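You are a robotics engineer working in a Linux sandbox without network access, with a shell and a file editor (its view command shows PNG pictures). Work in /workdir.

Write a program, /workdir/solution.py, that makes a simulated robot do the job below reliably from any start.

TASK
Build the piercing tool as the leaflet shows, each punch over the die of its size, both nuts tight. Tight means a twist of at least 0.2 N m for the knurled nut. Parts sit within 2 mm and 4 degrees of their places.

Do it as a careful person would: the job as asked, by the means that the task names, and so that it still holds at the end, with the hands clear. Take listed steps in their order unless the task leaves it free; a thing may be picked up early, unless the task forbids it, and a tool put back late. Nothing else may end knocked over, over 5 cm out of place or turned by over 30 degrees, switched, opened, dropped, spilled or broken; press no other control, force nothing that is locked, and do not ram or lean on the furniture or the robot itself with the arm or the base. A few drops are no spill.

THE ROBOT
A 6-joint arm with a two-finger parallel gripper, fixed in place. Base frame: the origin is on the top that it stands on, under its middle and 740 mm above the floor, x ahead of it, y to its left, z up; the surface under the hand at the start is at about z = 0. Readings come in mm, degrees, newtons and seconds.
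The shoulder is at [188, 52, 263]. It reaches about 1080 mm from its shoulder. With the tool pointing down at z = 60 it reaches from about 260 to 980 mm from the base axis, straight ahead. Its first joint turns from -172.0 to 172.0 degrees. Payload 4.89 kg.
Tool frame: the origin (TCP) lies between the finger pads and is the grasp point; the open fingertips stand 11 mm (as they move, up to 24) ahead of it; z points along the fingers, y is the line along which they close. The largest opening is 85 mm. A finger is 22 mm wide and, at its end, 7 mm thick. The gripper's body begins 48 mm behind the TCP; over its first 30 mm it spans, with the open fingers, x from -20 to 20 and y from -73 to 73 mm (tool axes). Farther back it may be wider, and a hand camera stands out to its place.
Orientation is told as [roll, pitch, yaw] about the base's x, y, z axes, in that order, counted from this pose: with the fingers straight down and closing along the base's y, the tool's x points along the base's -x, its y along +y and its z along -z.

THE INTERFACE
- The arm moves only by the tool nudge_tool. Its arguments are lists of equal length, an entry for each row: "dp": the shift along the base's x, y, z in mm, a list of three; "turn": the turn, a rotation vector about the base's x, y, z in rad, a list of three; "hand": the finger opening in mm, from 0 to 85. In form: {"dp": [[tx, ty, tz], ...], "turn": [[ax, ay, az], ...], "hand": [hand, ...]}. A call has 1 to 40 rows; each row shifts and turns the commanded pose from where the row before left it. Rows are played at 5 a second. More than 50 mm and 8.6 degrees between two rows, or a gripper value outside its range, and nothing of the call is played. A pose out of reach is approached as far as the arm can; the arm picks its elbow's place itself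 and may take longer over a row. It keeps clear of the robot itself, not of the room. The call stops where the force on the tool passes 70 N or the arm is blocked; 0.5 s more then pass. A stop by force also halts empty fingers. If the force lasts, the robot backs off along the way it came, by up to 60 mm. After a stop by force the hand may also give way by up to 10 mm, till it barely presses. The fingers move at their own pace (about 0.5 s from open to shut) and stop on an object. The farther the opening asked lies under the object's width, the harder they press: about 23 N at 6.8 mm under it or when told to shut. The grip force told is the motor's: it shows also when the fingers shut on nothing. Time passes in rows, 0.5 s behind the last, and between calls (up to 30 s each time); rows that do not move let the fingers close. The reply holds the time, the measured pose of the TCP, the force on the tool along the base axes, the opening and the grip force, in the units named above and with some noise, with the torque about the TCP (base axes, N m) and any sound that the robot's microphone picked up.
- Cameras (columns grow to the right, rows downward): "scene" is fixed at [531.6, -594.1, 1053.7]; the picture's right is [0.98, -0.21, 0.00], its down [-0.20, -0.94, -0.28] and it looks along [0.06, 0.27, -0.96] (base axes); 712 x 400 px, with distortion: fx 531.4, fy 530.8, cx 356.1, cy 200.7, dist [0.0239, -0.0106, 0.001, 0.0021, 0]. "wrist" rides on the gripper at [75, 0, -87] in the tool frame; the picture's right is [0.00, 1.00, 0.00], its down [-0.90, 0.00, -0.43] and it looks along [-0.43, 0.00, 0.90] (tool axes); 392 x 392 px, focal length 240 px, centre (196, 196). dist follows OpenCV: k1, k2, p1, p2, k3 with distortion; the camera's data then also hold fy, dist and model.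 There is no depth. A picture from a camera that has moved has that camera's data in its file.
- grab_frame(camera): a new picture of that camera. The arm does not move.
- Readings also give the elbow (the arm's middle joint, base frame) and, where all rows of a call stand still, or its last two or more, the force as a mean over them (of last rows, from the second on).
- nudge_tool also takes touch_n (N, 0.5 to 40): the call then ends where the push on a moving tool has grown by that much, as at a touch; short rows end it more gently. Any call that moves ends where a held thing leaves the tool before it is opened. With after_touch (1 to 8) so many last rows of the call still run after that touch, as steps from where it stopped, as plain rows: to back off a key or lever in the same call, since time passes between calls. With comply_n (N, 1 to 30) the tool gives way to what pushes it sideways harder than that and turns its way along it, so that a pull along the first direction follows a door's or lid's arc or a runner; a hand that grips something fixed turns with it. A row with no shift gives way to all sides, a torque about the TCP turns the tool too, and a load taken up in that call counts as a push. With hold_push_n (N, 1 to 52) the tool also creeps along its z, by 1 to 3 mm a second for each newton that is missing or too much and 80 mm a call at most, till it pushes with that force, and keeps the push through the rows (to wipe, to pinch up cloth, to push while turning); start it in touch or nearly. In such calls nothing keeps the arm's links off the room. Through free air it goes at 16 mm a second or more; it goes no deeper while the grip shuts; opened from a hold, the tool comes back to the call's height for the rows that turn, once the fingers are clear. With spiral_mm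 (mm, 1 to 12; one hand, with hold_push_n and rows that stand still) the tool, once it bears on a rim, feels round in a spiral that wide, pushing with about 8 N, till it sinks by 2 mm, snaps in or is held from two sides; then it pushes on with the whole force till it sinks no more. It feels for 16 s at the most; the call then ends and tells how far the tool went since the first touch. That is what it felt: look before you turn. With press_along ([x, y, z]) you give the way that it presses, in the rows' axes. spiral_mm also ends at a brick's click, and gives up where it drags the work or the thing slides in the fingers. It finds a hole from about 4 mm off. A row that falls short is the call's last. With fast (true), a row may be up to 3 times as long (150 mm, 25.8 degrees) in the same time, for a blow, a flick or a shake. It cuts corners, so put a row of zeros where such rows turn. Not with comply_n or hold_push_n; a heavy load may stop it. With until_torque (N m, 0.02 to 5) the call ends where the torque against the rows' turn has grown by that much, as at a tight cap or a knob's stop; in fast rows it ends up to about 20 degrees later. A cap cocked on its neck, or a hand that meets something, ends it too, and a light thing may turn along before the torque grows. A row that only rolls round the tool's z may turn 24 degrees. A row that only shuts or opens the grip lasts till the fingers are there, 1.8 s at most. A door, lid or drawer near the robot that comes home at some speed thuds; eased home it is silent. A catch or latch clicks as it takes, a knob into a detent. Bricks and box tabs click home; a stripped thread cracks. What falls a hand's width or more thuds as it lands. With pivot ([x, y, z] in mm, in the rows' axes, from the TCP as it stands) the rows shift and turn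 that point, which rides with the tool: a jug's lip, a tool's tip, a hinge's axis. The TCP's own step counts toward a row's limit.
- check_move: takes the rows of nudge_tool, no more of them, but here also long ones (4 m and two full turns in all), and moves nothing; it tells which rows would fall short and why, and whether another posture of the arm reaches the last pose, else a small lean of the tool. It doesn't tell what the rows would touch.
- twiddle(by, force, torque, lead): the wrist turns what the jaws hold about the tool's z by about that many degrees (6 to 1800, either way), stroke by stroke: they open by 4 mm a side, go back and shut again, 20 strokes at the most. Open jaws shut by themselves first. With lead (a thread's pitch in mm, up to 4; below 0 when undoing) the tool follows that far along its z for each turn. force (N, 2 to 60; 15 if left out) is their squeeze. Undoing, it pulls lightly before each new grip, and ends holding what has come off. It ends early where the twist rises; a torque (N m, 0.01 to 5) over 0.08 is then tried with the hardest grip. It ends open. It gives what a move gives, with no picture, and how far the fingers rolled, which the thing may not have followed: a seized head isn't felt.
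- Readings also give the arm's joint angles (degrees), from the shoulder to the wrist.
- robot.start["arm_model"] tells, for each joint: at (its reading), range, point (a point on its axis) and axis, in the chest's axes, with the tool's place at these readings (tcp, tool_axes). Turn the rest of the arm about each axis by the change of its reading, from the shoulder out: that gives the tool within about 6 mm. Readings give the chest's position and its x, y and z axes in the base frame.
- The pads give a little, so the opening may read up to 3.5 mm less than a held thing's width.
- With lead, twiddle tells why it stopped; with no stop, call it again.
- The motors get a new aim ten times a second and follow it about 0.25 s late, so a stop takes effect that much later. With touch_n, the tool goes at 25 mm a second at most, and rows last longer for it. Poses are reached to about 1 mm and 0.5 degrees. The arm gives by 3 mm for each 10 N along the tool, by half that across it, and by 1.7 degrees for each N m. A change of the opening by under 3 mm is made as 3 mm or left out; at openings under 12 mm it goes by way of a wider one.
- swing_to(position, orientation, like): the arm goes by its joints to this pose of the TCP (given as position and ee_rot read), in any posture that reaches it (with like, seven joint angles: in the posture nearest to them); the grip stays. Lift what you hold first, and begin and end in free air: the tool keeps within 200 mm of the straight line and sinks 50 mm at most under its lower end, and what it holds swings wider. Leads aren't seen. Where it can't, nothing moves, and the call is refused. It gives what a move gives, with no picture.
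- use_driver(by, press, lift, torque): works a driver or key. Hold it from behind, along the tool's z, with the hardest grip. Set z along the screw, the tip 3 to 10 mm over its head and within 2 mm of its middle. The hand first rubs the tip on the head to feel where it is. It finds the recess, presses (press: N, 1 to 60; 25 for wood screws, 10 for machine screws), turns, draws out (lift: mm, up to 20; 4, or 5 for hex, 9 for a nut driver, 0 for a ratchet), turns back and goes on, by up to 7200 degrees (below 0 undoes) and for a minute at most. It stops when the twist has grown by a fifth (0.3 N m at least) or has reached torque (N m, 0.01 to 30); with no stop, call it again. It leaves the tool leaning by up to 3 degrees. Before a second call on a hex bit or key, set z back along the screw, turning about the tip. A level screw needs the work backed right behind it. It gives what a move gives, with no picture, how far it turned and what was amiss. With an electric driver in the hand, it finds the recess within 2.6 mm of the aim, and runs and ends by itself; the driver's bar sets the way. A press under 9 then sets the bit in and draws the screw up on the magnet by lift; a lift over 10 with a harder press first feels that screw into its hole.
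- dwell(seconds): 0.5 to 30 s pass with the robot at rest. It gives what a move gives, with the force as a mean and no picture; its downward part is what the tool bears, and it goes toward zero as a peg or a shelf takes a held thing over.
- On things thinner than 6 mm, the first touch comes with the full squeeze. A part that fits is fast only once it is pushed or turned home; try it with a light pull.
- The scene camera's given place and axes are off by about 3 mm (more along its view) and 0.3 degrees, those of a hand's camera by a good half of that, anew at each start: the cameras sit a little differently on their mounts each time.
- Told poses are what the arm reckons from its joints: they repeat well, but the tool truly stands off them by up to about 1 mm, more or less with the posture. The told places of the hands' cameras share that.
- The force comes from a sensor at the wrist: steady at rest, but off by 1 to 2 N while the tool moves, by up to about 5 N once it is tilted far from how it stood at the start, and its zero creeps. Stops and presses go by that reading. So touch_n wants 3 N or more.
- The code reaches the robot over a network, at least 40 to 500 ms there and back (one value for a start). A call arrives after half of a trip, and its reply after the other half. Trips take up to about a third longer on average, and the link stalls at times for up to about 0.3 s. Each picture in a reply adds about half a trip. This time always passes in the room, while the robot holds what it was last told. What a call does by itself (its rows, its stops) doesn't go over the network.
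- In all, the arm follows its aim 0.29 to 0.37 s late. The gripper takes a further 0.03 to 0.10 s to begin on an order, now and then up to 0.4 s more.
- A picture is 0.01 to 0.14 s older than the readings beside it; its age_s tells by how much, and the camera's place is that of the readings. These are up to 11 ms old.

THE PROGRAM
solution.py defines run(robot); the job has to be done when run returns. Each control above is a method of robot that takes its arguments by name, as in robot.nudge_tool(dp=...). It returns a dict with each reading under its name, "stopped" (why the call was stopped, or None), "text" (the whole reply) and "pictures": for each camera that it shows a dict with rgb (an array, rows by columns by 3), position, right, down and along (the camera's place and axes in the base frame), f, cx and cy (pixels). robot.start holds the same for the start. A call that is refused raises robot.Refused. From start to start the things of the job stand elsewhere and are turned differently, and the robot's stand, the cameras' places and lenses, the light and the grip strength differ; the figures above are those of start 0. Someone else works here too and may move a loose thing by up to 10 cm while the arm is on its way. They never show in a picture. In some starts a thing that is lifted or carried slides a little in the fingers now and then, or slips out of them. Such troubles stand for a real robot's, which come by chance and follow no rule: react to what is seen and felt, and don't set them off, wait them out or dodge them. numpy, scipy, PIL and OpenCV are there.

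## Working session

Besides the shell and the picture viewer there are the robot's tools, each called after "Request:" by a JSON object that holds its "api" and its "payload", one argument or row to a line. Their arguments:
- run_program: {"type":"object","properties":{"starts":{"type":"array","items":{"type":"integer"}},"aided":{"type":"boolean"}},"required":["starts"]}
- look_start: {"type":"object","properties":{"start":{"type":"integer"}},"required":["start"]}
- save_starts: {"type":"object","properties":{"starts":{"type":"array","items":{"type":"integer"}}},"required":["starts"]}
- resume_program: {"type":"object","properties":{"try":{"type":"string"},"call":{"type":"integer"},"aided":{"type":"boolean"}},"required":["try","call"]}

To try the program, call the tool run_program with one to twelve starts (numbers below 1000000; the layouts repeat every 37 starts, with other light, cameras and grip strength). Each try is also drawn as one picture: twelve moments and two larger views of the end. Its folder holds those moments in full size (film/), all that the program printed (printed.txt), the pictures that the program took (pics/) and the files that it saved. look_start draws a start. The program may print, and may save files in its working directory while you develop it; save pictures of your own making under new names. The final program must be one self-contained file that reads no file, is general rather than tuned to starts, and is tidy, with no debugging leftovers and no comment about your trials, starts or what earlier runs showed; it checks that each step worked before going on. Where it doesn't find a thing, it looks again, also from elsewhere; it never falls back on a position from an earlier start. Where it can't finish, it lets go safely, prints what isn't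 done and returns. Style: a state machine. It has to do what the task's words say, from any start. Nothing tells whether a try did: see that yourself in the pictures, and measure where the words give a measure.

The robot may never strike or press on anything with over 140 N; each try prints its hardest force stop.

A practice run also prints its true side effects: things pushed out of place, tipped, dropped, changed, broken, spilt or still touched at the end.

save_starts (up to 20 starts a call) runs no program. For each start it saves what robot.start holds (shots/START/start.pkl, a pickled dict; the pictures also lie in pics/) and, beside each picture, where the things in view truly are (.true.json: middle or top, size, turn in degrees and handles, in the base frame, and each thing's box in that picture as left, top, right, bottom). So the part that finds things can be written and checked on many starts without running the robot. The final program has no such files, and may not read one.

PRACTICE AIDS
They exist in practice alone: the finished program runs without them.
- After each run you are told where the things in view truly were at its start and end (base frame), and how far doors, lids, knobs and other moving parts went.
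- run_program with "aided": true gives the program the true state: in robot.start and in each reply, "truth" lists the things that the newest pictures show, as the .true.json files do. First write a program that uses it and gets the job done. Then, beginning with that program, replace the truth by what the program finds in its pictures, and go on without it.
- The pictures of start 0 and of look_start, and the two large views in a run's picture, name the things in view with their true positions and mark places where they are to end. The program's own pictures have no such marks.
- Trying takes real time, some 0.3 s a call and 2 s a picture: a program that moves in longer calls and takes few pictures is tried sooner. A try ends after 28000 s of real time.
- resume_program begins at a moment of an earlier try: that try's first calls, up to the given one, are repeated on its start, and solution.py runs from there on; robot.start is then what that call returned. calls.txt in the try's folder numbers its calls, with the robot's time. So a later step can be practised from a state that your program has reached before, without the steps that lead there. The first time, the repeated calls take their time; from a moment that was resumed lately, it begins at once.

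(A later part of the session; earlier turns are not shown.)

Request:
{"api": "run_program", "payload": {
  "starts": [75,76,77,78,79,80,82,83,89,90,91,92],
  "aided": true
}}

```text
start 75: the program ran to its end; ended at 597 s after 352 calls; force stops 0; side effects: none; picture: runs/037_start75/film.png
truly, at the start (base frame, mm): guide pillar middle [750.0, -140.0, 48.0], turned 0.0 degrees; guide pillar middle [795.0, -140.0, 48.0], turned 0.0 degrees; small die bush middle [788.0, -334.0, 9.0], turned -2.0 degrees; medium die bush middle [672.0, -360.0, 9.0], turned 43.0 degrees; large die bush middle [936.0, -315.0, 9.0], turned -113.0 degrees; die plate middle [268.0, -203.0, 15.0], turned -3.0 degrees; stripper plate middle [266.0, -346.0, 15.0], turned 0.0 degrees; die spring middle [759.0, 46.0, 15.0], turned -101.0 degrees; die spring middle [810.0, -284.0, 15.0], turned -48.0 degrees; punch plate middle [543.0, -127.0, 19.0], turned -177.0 degrees; small punch middle [885.0, -140.0, 31.0], turned 0.0 degrees; medium punch middle [916.0, -202.0, 27.0], turned 150.0 degrees; large punch middle [884.0, -345.0, 27.0], turned 27.0 degrees; backing plate middle [270.0, -272.0, 15.0], turned 0.0 degrees; knurled nut middle [744.0, -284.0, 9.0], turned -117.0 degrees; knurled nut middle [827.0, -223.0, 9.0], turned 117.0 degrees
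truly, at the end (base frame, mm): guide pillar middle [478.0, -230.0, 48.0], turned -13.0 degrees; guide pillar middle [622.0, -230.0, 48.0], turned -13.0 degrees; die plate middle [550.0, -230.0, 27.0], turned 0.0 degrees; stripper plate middle [550.0, -230.0, 36.0], turned 0.0 degrees; punch plate middle [550.0, -230.0, 90.0], turned 0.0 degrees; backing plate middle [550.0, -230.0, 94.0], turned 0.0 degrees; knurled nut middle [596.0, -230.0, 114.0], turned -118.0 degrees; knurled nut middle [504.0, -230.0, 114.0], turned 102.0 degrees; tool bolster middle [550.0, -230.0, 11.0], turned 0.0 degrees; piercing tool leaflet middle [462.0, 100.0, 133.0], turned 8.0 degrees
pick: the fingers missed the medium die bush
sight: the medium die bush is not as it was
The piercing tool is built and both nuts are tight.

start 76: the program ran to its end; ended at 586 s after 366 calls; force stops 0; side effects: none; picture: runs/037_start76/film.png
truly, at the start (base frame, mm): guide pillar middle [240.0, -350.0, 48.0], turned 90.0 degrees; guide pillar middle [240.0, -305.0, 48.0], turned 90.0 degrees; small die bush middle [398.0, -185.0, 9.0], turned -11.0 degrees; medium die bush middle [326.0, -412.0, 9.0], turned -123.0 degrees; large die bush middle [232.0, -493.0, 9.0], turned 111.0 degrees; die plate middle [298.0, -830.0, 15.0], turned 90.0 degrees; stripper plate middle [446.0, -830.0, 15.0], turned 90.0 degrees; die spring middle [507.0, -547.0, 15.0], turned 97.0 degrees; die spring middle [247.0, -562.0, 15.0], turned 21.0 degrees; punch plate middle [169.0, -824.0, 24.0], turned -169.0 degrees; small punch middle [240.0, -215.0, 31.0], turned 90.0 degrees; medium punch middle [296.0, -355.0, 27.0], turned 180.0 degrees; large punch middle [428.0,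 -530.0, 27.0], turned 131.0 degrees; backing plate middle [503.0, -745.0, 5.0], turned 89.0 degrees; knurled nut middle [453.0, -346.0, 9.0], turned 127.0 degrees; knurled nut middle [378.0, -394.0, 9.0], turned -138.0 degrees
truly, at the end (base frame, mm): guide pillar middle [331.0, -622.0, 48.0], turned 89.0 degrees; guide pillar middle [330.0, -478.0, 48.0], turned 90.0 degrees; die plate middle [330.0, -550.0, 27.0], turned 90.0 degrees; stripper plate middle [330.0, -550.0, 36.0], turned 90.0 degrees; punch plate middle [331.0, -550.0, 90.0], turned 90.0 degrees; backing plate middle [331.0, -550.0, 94.0], turned 90.0 degrees; knurled nut middle [331.0, -504.0, 114.0], turned 111.0 degrees; knurled nut middle [331.0, -596.0, 114.0], turned -153.0 degrees; tool bolster middle [330.0, -550.0, 11.0], turned 90.0 degrees; piercing tool leaflet middle [3.0, -512.0, 133.0], turned 95.0 degrees
pick: the fingers missed the small die bush
sight: the small die bush is not as it was
aim: stopped in row 13: the held thing left the tool; the commanded pose is now the measured one
The piercing tool is built and both nuts are tight.

start 77: the program ran to its end; ended at 562 s after 340 calls; force stops 0; side effects: none; picture: runs/037_start77/film.png
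truly, at the start (base frame, mm): guide pillar middle [240.0, -350.0, 48.0], turned 90.0 degrees; guide pillar middle [240.0, -305.0, 48.0], turned 90.0 degrees; small die bush middle [378.0, -690.0, 9.0], turned -36.0 degrees; medium die bush middle [403.0, -230.0, 9.0], turned 89.0 degrees; large die bush middle [467.0, -710.0, 9.0], turned 72.0 degrees; die plate middle [298.0, -830.0, 15.0], turned 90.0 degrees; stripper plate middle [452.0, -831.0, 15.0], turned 90.0 degrees; die spring middle [276.0, -699.0, 15.0], turned -100.0 degrees; die spring middle [228.0, -422.0, 15.0], turned -51.0 degrees; punch plate middle [128.0, -814.0, 19.0], turned 175.0 degrees; small punch middle [240.0, -215.0, 31.0], turned 90.0 degrees; medium punch middle [348.0, -134.0, 27.0], turned -4.0 degrees; large punch middle [336.0, -244.0, 27.0], turned -75.0 degrees; backing plate middle [470.0, -569.0, 5.0], turned -9.0 degrees; knurled nut middle [455.0, -236.0, 9.0], turned -92.0 degrees; knurled nut middle [434.0, -186.0, 9.0], turned -67.0 degrees
truly, at the end (base frame, mm): guide pillar middle [330.0, -622.0, 48.0], turned 89.0 degrees; guide pillar middle [331.0, -478.0, 48.0], turned 93.0 degrees; die plate middle [330.0, -550.0, 27.0], turned 90.0 degrees; stripper plate middle [330.0, -550.0, 36.0], turned 90.0 degrees; die spring middle [330.0, -622.0, 56.0], turned -99.0 degrees; punch plate middle [331.0, -550.0, 90.0], turned 90.0 degrees; backing plate middle [331.0, -550.0, 94.0], turned -91.0 degrees; knurled nut middle [331.0, -504.0, 114.0], turned -123.0 degrees; knurled nut middle [330.0, -596.0, 114.0], turned -98.0 degrees; tool bolster middle [330.0, -550.0, 11.0], turned 90.0 degrees; piercing tool leaflet middle [20.0, -452.0, 133.0], turned 95.0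 degrees
The piercing tool is built and both nuts are tight.

start 78: the program ran to its end; ended at 624 s after 333 calls; force stops 0; side effects: none; picture: runs/037_start78/film.png
truly, at the start (base frame, mm): guide pillar middle [650.0, -240.0, 48.0], turned 0.0 degrees; guide pillar middle [695.0, -240.0, 48.0], turned 0.0 degrees; small die bush middle [705.0, -520.0, 9.0], turned 32.0 degrees; medium die bush middle [649.0, -352.0, 9.0], turned 179.0 degrees; large die bush middle [714.0, -466.0, 9.0], turned 46.0 degrees; die plate middle [170.0, -298.0, 15.0], turned 0.0 degrees; stripper plate middle [170.0, -446.0, 15.0], turned 0.0 degrees; die spring middle [579.0, -169.0, 15.0], turned 174.0 degrees; die spring middle [635.0, -309.0, 15.0], turned -116.0 degrees; punch plate middle [371.0, -195.0, 19.0], turned 173.0 degrees; small punch middle [785.0, -240.0, 31.0], turned 0.0 degrees; medium punch middle [731.0, -162.0, 27.0], turned -26.0 degrees; large punch middle [908.0, -304.0, 27.0], turned 97.0 degrees; backing plate middle [170.0, -372.0, 15.0], turned 0.0 degrees; knurled nut middle [623.0, -410.0, 9.0], turned 134.0 degrees; knurled nut middle [568.0, -237.0, 9.0], turned -21.0 degrees
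truly, at the end (base frame, mm): guide pillar middle [378.0, -331.0, 48.0], turned -32.0 degrees; guide pillar middle [522.0, -330.0, 48.0], turned -15.0 degrees; die plate middle [450.0, -330.0, 27.0], turned 0.0 degrees; stripper plate middle [450.0, -331.0, 36.0], turned 0.0 degrees; punch plate middle [449.0, -331.0, 90.0], turned 0.0 degrees; backing plate middle [450.0, -331.0, 94.0], turned 0.0 degrees; knurled nut middle [495.0, -331.0, 114.0], turned 134.0 degrees; knurled nut middle [403.0, -331.0, 114.0], turned -36.0 degrees; tool bolster middle [450.0, -330.0, 11.0], turned 0.0 degrees; piercing tool leaflet middle [542.0, -20.0, 133.0], turned 0.0 degrees
The piercing tool is built and both nuts are tight.

start 79: the program ran to its end; ended at 704 s after 386 calls; force stops 0; side effects: none; picture: runs/037_start79/film.png
truly, at the start (base frame, mm): guide pillar middle [750.0, -240.0, 48.0], turned 0.0 degrees; guide pillar middle [795.0, -240.0, 48.0], turned 0.0 degrees; small die bush middle [629.0, -254.0, 9.0], turned -70.0 degrees; medium die bush middle [728.0, -395.0, 9.0], turned -5.0 degrees; large die bush middle [970.0, -479.0, 9.0], turned 79.0 degrees; die plate middle [268.0, -338.0, 15.0], turned 4.0 degrees; stripper plate middle [270.0, -446.0, 15.0], turned 0.0 degrees; die spring middle [848.0, -154.0, 15.0], turned -101.0 degrees; die spring middle [969.0, -315.0, 15.0], turned 125.0 degrees; punch plate middle [444.0, -216.0, 19.0], turned -166.0 degrees; small punch middle [885.0, -240.0, 31.0], turned 0.0 degrees; medium punch middle [1030.0, -383.0, 27.0], turned -16.0 degrees; large punch middle [735.0, -301.0, 27.0], turned -166.0 degrees; backing plate middle [594.0, -467.0, 5.0], turned 42.0 degrees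; knurled nut middle [950.0, -376.0, 9.0], turned 48.0 degrees; knurled nut middle [772.0, -505.0, 9.0], turned 172.0 degrees
truly, at the end (base frame, mm): guide pillar middle [478.0, -330.0, 48.0], turned -30.0 degrees; guide pillar middle [622.0, -330.0, 48.0], turned -15.0 degrees; small die bush middle [526.0, -330.0, 23.0], turned -85.0 degrees; medium die bush middle [548.0, -330.0, 23.0], turned -50.0 degrees; large die bush middle [970.0, -479.0, 9.0], turned 79.0 degrees; die plate middle [268.0, -338.0, 15.0], turned 4.0 degrees; stripper plate middle [270.0, -446.0, 15.0], turned 0.0 degrees; die spring middle [848.0, -154.0, 15.0], turned -101.0 degrees; die spring middle [969.0, -315.0, 15.0], turned 125.0 degrees; punch plate middle [444.0, -216.0, 19.0], turned -166.0 degrees; small punch middle [885.0, -240.0, 31.0], turned 0.0 degrees; medium punch middle [1030.0, -383.0, 27.0], turned -16.0 degrees; large punch middle [735.0, -301.0, 27.0], turned -166.0 degrees; backing plate middle [594.0, -467.0, 5.0], turned 42.0 degrees; knurled nut middle [950.0, -376.0, 9.0], turned 48.0 degrees; knurled nut middle [772.0, -505.0, 9.0], turned 172.0 degrees
approach: the large die bush is out of reach
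drag: there is no clear way for the hand
approach: the large die bush is out of reach
drag: there is no clear way for the hand
approach: the large die bush is out of reach
drag: there is no clear way for the hand
sight: the large die bush is not as it was
approach: the large die bush is out of reach
sight: the large die bush is not as it was
sight: the large die bush is not as it was
sight: the large die bush is not as it was
search: the large die bush is not to be seen
search: the large die bush is not to be seen
approach: the large die bush is out of reach
approach: the large die bush is out of reach
approach: the large die bush is out of reach
Not done: large die bush, die plate, stripper plate, die spring, die spring, punch plate, small punch, medium punch, large punch, backing plate, knurled nut, knurled nut, tightening the nuts

start 80: the program ran to its end; ended at 597 s after 349 calls; force stops 0; side effects: none; picture: runs/037_start80/film.png
truly, at the start (base frame, mm): guide pillar middle [750.0, -240.0, 48.0], turned 0.0 degrees; guide pillar middle [795.0, -240.0, 48.0], turned 0.0 degrees; small die bush middle [614.0, -155.0, 9.0], turned -64.0 degrees; medium die bush middle [990.0, -301.0, 9.0], turned 18.0 degrees; large die bush middle [624.0, -212.0, 9.0], turned -136.0 degrees; die plate middle [271.0, -304.0, 15.0], turned 4.0 degrees; stripper plate middle [270.0, -446.0, 15.0], turned 0.0 degrees; die spring middle [609.0, -513.0, 15.0], turned 95.0 degrees; die spring middle [1041.0, -345.0, 15.0], turned 67.0 degrees; punch plate middle [269.0, -227.0, 29.0], turned -1.0 degrees; small punch middle [885.0, -240.0, 31.0], turned 0.0 degrees; medium punch middle [812.0, -407.0, 27.0], turned -63.0 degrees; large punch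 middle [900.0, -391.0, 27.0], turned -120.0 degrees; backing plate middle [454.0, -469.0, 5.0], turned -128.0 degrees; knurled nut middle [653.0, -410.0, 9.0], turned 177.0 degrees; knurled nut middle [899.0, -332.0, 9.0], turned -113.0 degrees
truly, at the end (base frame, mm): guide pillar middle [622.0, -330.0, 48.0], turned -15.0 degrees; guide pillar middle [478.0, -330.0, 48.0], turned -31.0 degrees; die plate middle [550.0, -330.0, 27.0], turned 0.0 degrees; stripper plate middle [550.0, -330.0, 36.0], turned 0.0 degrees; punch plate middle [550.0, -329.0, 90.0], turned 0.0 degrees; backing plate middle [549.0, -330.0, 94.0], turned 180.0 degrees; knurled nut middle [504.0, -329.0, 114.0], turned 177.0 degrees; knurled nut middle [596.0, -329.0, 114.0], turned -129.0 degrees; tool bolster middle [550.0, -330.0, 11.0], turned 0.0 degrees; piercing tool leaflet middle [626.0, 8.0, 133.0], turned -2.0 degrees
aim: stopped in row 1: the held thing left the tool; the commanded pose is now the measured one
The piercing tool is built and both nuts are tight.

start 82: the program ran to its end; ended at 543 s after 335 calls; force stops 0; side effects: none; picture: runs/037_start82/film.png
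truly, at the start (base frame, mm): guide pillar middle [750.0, -240.0, 48.0], turned 0.0 degrees; guide pillar middle [795.0, -240.0, 48.0], turned 0.0 degrees; small die bush middle [409.0, -361.0, 9.0], turned 151.0 degrees; medium die bush middle [741.0, -414.0, 9.0], turned -61.0 degrees; large die bush middle [833.0, -423.0, 9.0], turned -153.0 degrees; die plate middle [272.0, -300.0, 15.0], turned -1.0 degrees; stripper plate middle [271.0, -445.0, 15.0], turned 2.0 degrees; die spring middle [523.0, -450.0, 15.0], turned -33.0 degrees; die spring middle [971.0, -357.0, 15.0], turned 155.0 degrees; punch plate middle [308.0, -212.0, 29.0], turned 12.0 degrees; small punch middle [885.0, -240.0, 31.0], turned 0.0 degrees; medium punch middle [826.0, -513.0, 27.0], turned 158.0 degrees; large punch middle [782.0, -422.0, 27.0], turned 80.0 degrees; backing plate middle [455.0, -476.0, 5.0], turned -96.0 degrees; knurled nut middle [639.0, -435.0, 9.0], turned -146.0 degrees; knurled nut middle [888.0, -329.0, 9.0], turned -81.0 degrees
truly, at the end (base frame, mm): guide pillar middle [622.0, -330.0, 48.0], turned -14.0 degrees; guide pillar middle [478.0, -330.0, 48.0], turned -31.0 degrees; die plate middle [550.0, -330.0, 27.0], turned 0.0 degrees; stripper plate middle [550.0, -330.0, 36.0], turned 0.0 degrees; punch plate middle [549.0, -330.0, 90.0], turned 0.0 degrees; backing plate middle [549.0, -330.0, 94.0], turned 1.0 degrees; knurled nut middle [503.0, -330.0, 114.0], turned -143.0 degrees; knurled nut middle [595.0, -330.0, 114.0], turned -96.0 degrees; tool bolster middle [550.0, -330.0, 11.0], turned 0.0 degrees; piercing tool leaflet middle [525.0, 7.0, 133.0], turned 11.0 degrees
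The piercing tool is built and both nuts are tight.

start 83: the program ran to its end; ended at 517 s after 333 calls; force stops 0; side effects: none; picture: runs/037_start83/film.png
truly, at the start (base frame, mm): guide pillar middle [750.0, -240.0, 48.0], turned 0.0 degrees; guide pillar middle [795.0, -240.0, 48.0], turned 0.0 degrees; small die bush middle [882.0, -464.0, 9.0], turned 109.0 degrees; medium die bush middle [821.0, -106.0, 9.0], turned 11.0 degrees; large die bush middle [996.0, -208.0, 9.0], turned -78.0 degrees; die plate middle [273.0, -309.0, 15.0], turned 2.0 degrees; stripper plate middle [270.0, -446.0, 15.0], turned 0.0 degrees; die spring middle [526.0, -453.0, 15.0], turned -103.0 degrees; die spring middle [924.0, -398.0, 15.0], turned 151.0 degrees; punch plate middle [270.0, -224.0, 29.0], turned 0.0 degrees; small punch middle [885.0, -240.0, 31.0], turned 0.0 degrees; medium punch middle [598.0, -194.0, 27.0], turned -127.0 degrees; large punch middle [544.0, -133.0, 27.0], turned 62.0 degrees; backing plate middle [270.0, -372.0, 15.0], turned 0.0 degrees; knurled nut middle [788.0, -427.0, 9.0], turned 172.0 degrees; knurled nut middle [765.0, -360.0, 9.0], turned -101.0 degrees
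truly, at the end (base frame, mm): guide pillar middle [622.0, -330.0, 48.0], turned -14.0 degrees; guide pillar middle [478.0, -330.0, 48.0], turned -31.0 degrees; die plate middle [550.0, -330.0, 27.0], turned 0.0 degrees; stripper plate middle [550.0, -330.0, 36.0], turned 0.0 degrees; punch plate middle [549.0, -330.0, 90.0], turned 0.0 degrees; backing plate middle [549.0, -330.0, 94.0], turned -1.0 degrees; knurled nut middle [595.0, -331.0, 114.0], turned 172.0 degrees; knurled nut middle [503.0, -330.0, 114.0], turned -116.0 degrees; tool bolster middle [550.0, -330.0, 11.0], turned 0.0 degrees; piercing tool leaflet middle [515.0, 2.0, 133.0], turned 3.0 degrees
The piercing tool is built and both nuts are tight.

start 89: the program ran to its end; ended at 496 s after 346 calls; force stops 0; side effects: none; picture: runs/037_start89/film.png
truly, at the start (base frame, mm): guide pillar middle [750.0, -240.0, 48.0], turned 0.0 degrees; guide pillar middle [795.0, -240.0, 48.0], turned 0.0 degrees; small die bush middle [702.0, -149.0, 9.0], turned -66.0 degrees; medium die bush middle [738.0, -461.0, 9.0], turned 87.0 degrees; large die bush middle [629.0, -136.0, 9.0], turned 161.0 degrees; die plate middle [269.0, -292.0, 15.0], turned -4.0 degrees; stripper plate middle [270.0, -446.0, 15.0], turned 0.0 degrees; die spring middle [776.0, -319.0, 15.0], turned 21.0 degrees; die spring middle [869.0, -172.0, 15.0], turned 68.0 degrees; punch plate middle [270.0, -224.0, 29.0], turned 0.0 degrees; small punch middle [885.0, -240.0, 31.0], turned 0.0 degrees; medium punch middle [811.0, -456.0, 27.0], turned 35.0 degrees; large punch middle [950.0, -315.0, 27.0], turned 118.0 degrees; backing plate middle [270.0, -372.0, 15.0], turned 0.0 degrees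; knurled nut middle [1029.0, -387.0, 9.0], turned 176.0 degrees; knurled nut middle [596.0, -502.0, 9.0], turned -1.0 degrees
truly, at the end (base frame, mm): guide pillar middle [622.0, -330.0, 48.0], turned -13.0 degrees; guide pillar middle [478.0, -330.0, 48.0], turned -31.0 degrees; die plate middle [551.0, -330.0, 27.0], turned 0.0 degrees; stripper plate middle [550.0, -330.0, 36.0], turned 0.0 degrees; punch plate middle [549.0, -330.0, 90.0], turned 0.0 degrees; backing plate middle [549.0, -330.0, 94.0], turned 0.0 degrees; knurled nut middle [595.0, -330.0, 114.0], turned 162.0 degrees; knurled nut middle [503.0, -330.0, 114.0], turned -1.0 degrees; tool bolster middle [550.0, -330.0, 11.0], turned 0.0 degrees; piercing tool leaflet middle [635.0, 6.0, 133.0], turned -5.0 degrees
pick: stopped in row 1: the held thing left the tool; the commanded pose is now the measured one
The piercing tool is built and both nuts are tight.

start 90: the program ran to its end; ended at 570 s after 372 calls; force stops 0; side effects: none; picture: runs/037_start90/film.png
truly, at the start (base frame, mm): guide pillar middle [750.0, -240.0, 48.0], turned 0.0 degrees; guide pillar middle [795.0, -240.0, 48.0], turned 0.0 degrees; small die bush middle [871.0, -315.0, 9.0], turned -97.0 degrees; medium die bush middle [1062.0, -221.0, 9.0], turned 2.0 degrees; large die bush middle [990.0, -143.0, 9.0], turned -22.0 degrees; die plate middle [268.0, -313.0, 15.0], turned 0.0 degrees; stripper plate middle [270.0, -446.0, 15.0], turned 0.0 degrees; die spring middle [577.0, -250.0, 15.0], turned 103.0 degrees; die spring middle [879.0, -431.0, 15.0], turned 29.0 degrees; punch plate middle [270.0, -224.0, 29.0], turned 0.0 degrees; small punch middle [885.0, -240.0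, 31.0], turned 0.0 degrees; medium punch middle [721.0, -417.0, 27.0], turned 132.0 degrees; large punch middle [683.0, -468.0, 27.0], turned -100.0 degrees; backing plate middle [270.0, -372.0, 15.0], turned 0.0 degrees; knurled nut middle [861.0, -166.0, 9.0], turned -40.0 degrees; knurled nut middle [925.0, -303.0, 9.0], turned 89.0 degrees
truly, at the end (base frame, mm): guide pillar middle [478.0, -330.0, 48.0], turned -30.0 degrees; guide pillar middle [622.0, -330.0, 48.0], turned -15.0 degrees; die plate middle [550.0, -330.0, 27.0], turned 0.0 degrees; stripper plate middle [550.0, -330.0, 36.0], turned 0.0 degrees; punch plate middle [550.0, -330.0, 90.0], turned 0.0 degrees; backing plate middle [549.0, -330.0, 94.0], turned 0.0 degrees; knurled nut middle [504.0, -330.0, 114.0], turned -72.0 degrees; knurled nut middle [596.0, -330.0, 114.0], turned 74.0 degrees; tool bolster middle [550.0, -330.0, 11.0], turned 0.0 degrees; piercing tool leaflet middle [550.0, -15.0, 133.0], turned -3.0 degrees
pick: the fingers missed the small die bush
sight: the small die bush is not as it was
sight: the medium die bush is not as it was
The piercing tool is built and both nuts are tight.

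start 91: the program ran to its end; ended at 544 s after 325 calls; force stops 0; side effects: none; picture: runs/037_start91/film.png
truly, at the start (base frame, mm): guide pillar middle [750.0, -240.0, 48.0], turned 0.0 degrees; guide pillar middle [795.0, -240.0, 48.0], turned 0.0 degrees; small die bush middle [628.0, -502.0, 9.0], turned -60.0 degrees; medium die bush middle [756.0, -479.0, 9.0], turned 165.0 degrees; large die bush middle [817.0, -173.0, 9.0], turned 123.0 degrees; die plate middle [272.0, -307.0, 15.0], turned -3.0 degrees; stripper plate middle [270.0, -446.0, 15.0], turned 0.0 degrees; die spring middle [736.0, -321.0, 15.0], turned 173.0 degrees; die spring middle [989.0, -136.0, 15.0], turned -69.0 degrees; punch plate middle [512.0, -230.0, 19.0], turned 3.0 degrees; small punch middle [885.0, -240.0, 31.0], turned 0.0 degrees; medium punch middle [798.0, -460.0, 27.0], turned 47.0 degrees; large punch middle [705.0, -472.0, 27.0], turned -170.0 degrees; backing plate middle [456.0, -463.0, 5.0], turned 165.0 degrees; knurled nut middle [866.0, -300.0, 9.0], turned -177.0 degrees; knurled nut middle [751.0, -131.0, 9.0], turned 93.0 degrees
truly, at the end (base frame, mm): guide pillar middle [478.0, -330.0, 48.0], turned -29.0 degrees; guide pillar middle [622.0, -330.0, 48.0], turned -14.0 degrees; die plate middle [550.0, -330.0, 27.0], turned 0.0 degrees; stripper plate middle [550.0, -330.0, 36.0], turned 0.0 degrees; punch plate middle [550.0, -330.0, 90.0], turned 0.0 degrees; backing plate middle [549.0, -331.0, 94.0], turned 180.0 degrees; knurled nut middle [504.0, -330.0, 114.0], turned 167.0 degrees; knurled nut middle [596.0, -330.0, 114.0], turned 77.0 degrees; tool bolster middle [550.0, -330.0, 11.0], turned 0.0 degrees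; piercing tool leaflet middle [459.0, -24.0, 133.0], turned 17.0 degrees
The piercing tool is built and both nuts are tight.

start 92: the program ran to its end; ended at 487 s after 334 calls; force stops 0; side effects: none; picture: runs/037_start92/film.png
truly, at the start (base frame, mm): guide pillar middle [650.0, -240.0, 48.0], turned 0.0 degrees; guide pillar middle [695.0, -240.0, 48.0], turned 0.0 degrees; small die bush middle [509.0, -484.0, 9.0], turned -122.0 degrees; medium die bush middle [787.0, -303.0, 9.0], turned 59.0 degrees; large die bush middle [702.0, -166.0, 9.0], turned -118.0 degrees; die plate middle [172.0, -285.0, 15.0], turned -2.0 degrees; stripper plate middle [170.0, -446.0, 15.0], turned 0.0 degrees; die spring middle [599.0, -309.0, 15.0], turned -153.0 degrees; die spring middle [824.0, -432.0, 15.0], turned -151.0 degrees; punch plate middle [436.0, -206.0, 19.0], turned 153.0 degrees; small punch middle [785.0, -240.0, 31.0], turned 0.0 degrees; medium punch middle [776.0, -474.0, 27.0], turned 107.0 degrees; large punch middle [611.0, -169.0, 27.0], turned -69.0 degrees; backing plate middle [170.0, -372.0, 15.0], turned 0.0 degrees; knurled nut middle [573.0, -490.0, 9.0], turned 117.0 degrees; knurled nut middle [592.0, -256.0, 9.0], turned -151.0 degrees
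truly, at the end (base frame, mm): guide pillar middle [378.0, -330.0, 48.0], turned -34.0 degrees; guide pillar middle [522.0, -330.0, 48.0], turned -15.0 degrees; die plate middle [451.0, -330.0, 27.0], turned 0.0 degrees; stripper plate middle [451.0, -330.0, 36.0], turned 0.0 degrees; punch plate middle [451.0, -329.0, 90.0], turned 0.0 degrees; backing plate middle [451.0, -329.0, 94.0], turned 0.0 degrees; knurled nut middle [405.0, -329.0, 114.0], turned 117.0 degrees; knurled nut middle [497.0, -329.0, 114.0], turned -166.0 degrees; tool bolster middle [450.0, -330.0, 11.0], turned 0.0 degrees; piercing tool leaflet middle [543.0, -28.0, 133.0], turned 0.0 degrees
The piercing tool is built and both nuts are tight.
```

```bash
cd /workdir && ls && cat build.sh && wc -l src/*.py && awk 'length>120{print FILENAME": "FNR}' src/[a-y]_*.py
```

```text
base_dev.py
build.sh
core.py
dev.py
ed.py
mkres.py
pics
py
runs
shots
solution.py
src
start0
t_bars.py
t_cal.py
t_checks.py
t_dbg.py
t_drops.py
t_fill.py
t_fix.py
t_flip.py
t_flip2.py
t_flip3.py
t_flip4.py
t_g.py
t_held.py
t_ih.py
t_ih2.py
t_inhand.py
t_ins.py
t_l3.py
t_l4.py
t_l5.py
t_leaf.py
t_leaf2.py
t_lf.py
t_lf2.py
t_lf3.py
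t_lf4.py
t_lf5.py
t_look.py
t_ly.py
t_ly2.py
t_lying.py
t_lying2.py
t_miss.py
t_nut.py
t_nut2.py
t_nuts.py
t_pecks.py
t_plan.py
t_pp.py
t_pp2.py
t_r.py
t_reg.py
t_reg2.py
t_show.py
t_slides.py
t_slips.py
t_st.py
t_stray.py
t_sweep.py
t_tight.py
t_tune.py
t_why.py
tmp
tr.sh
#!/bin/bash
cd /workdir
cat src/[a-y]_*.py > core.py
cp core.py solution.py
for h in "$@"; do cat src/zz_$h.py >> solution.py; done
   346 src/a_head.py
   327 src/b_vision.py
   272 src/c_bench.py
   303 src/d_arm.py
   189 src/e_grips.py
   511 src/f_job.py
    77 src/zz_dev.py
    35 src/zz_drop.py
    25 src/zz_far.py
    84 src/zz_mech.py
    29 src/zz_probe.py
     7 src/zz_quick.py
    27 src/zz_resume.py
    56 src/zz_survey.py
  2288 total
src/d_arm.py: 167
src/f_job.py: 364
```

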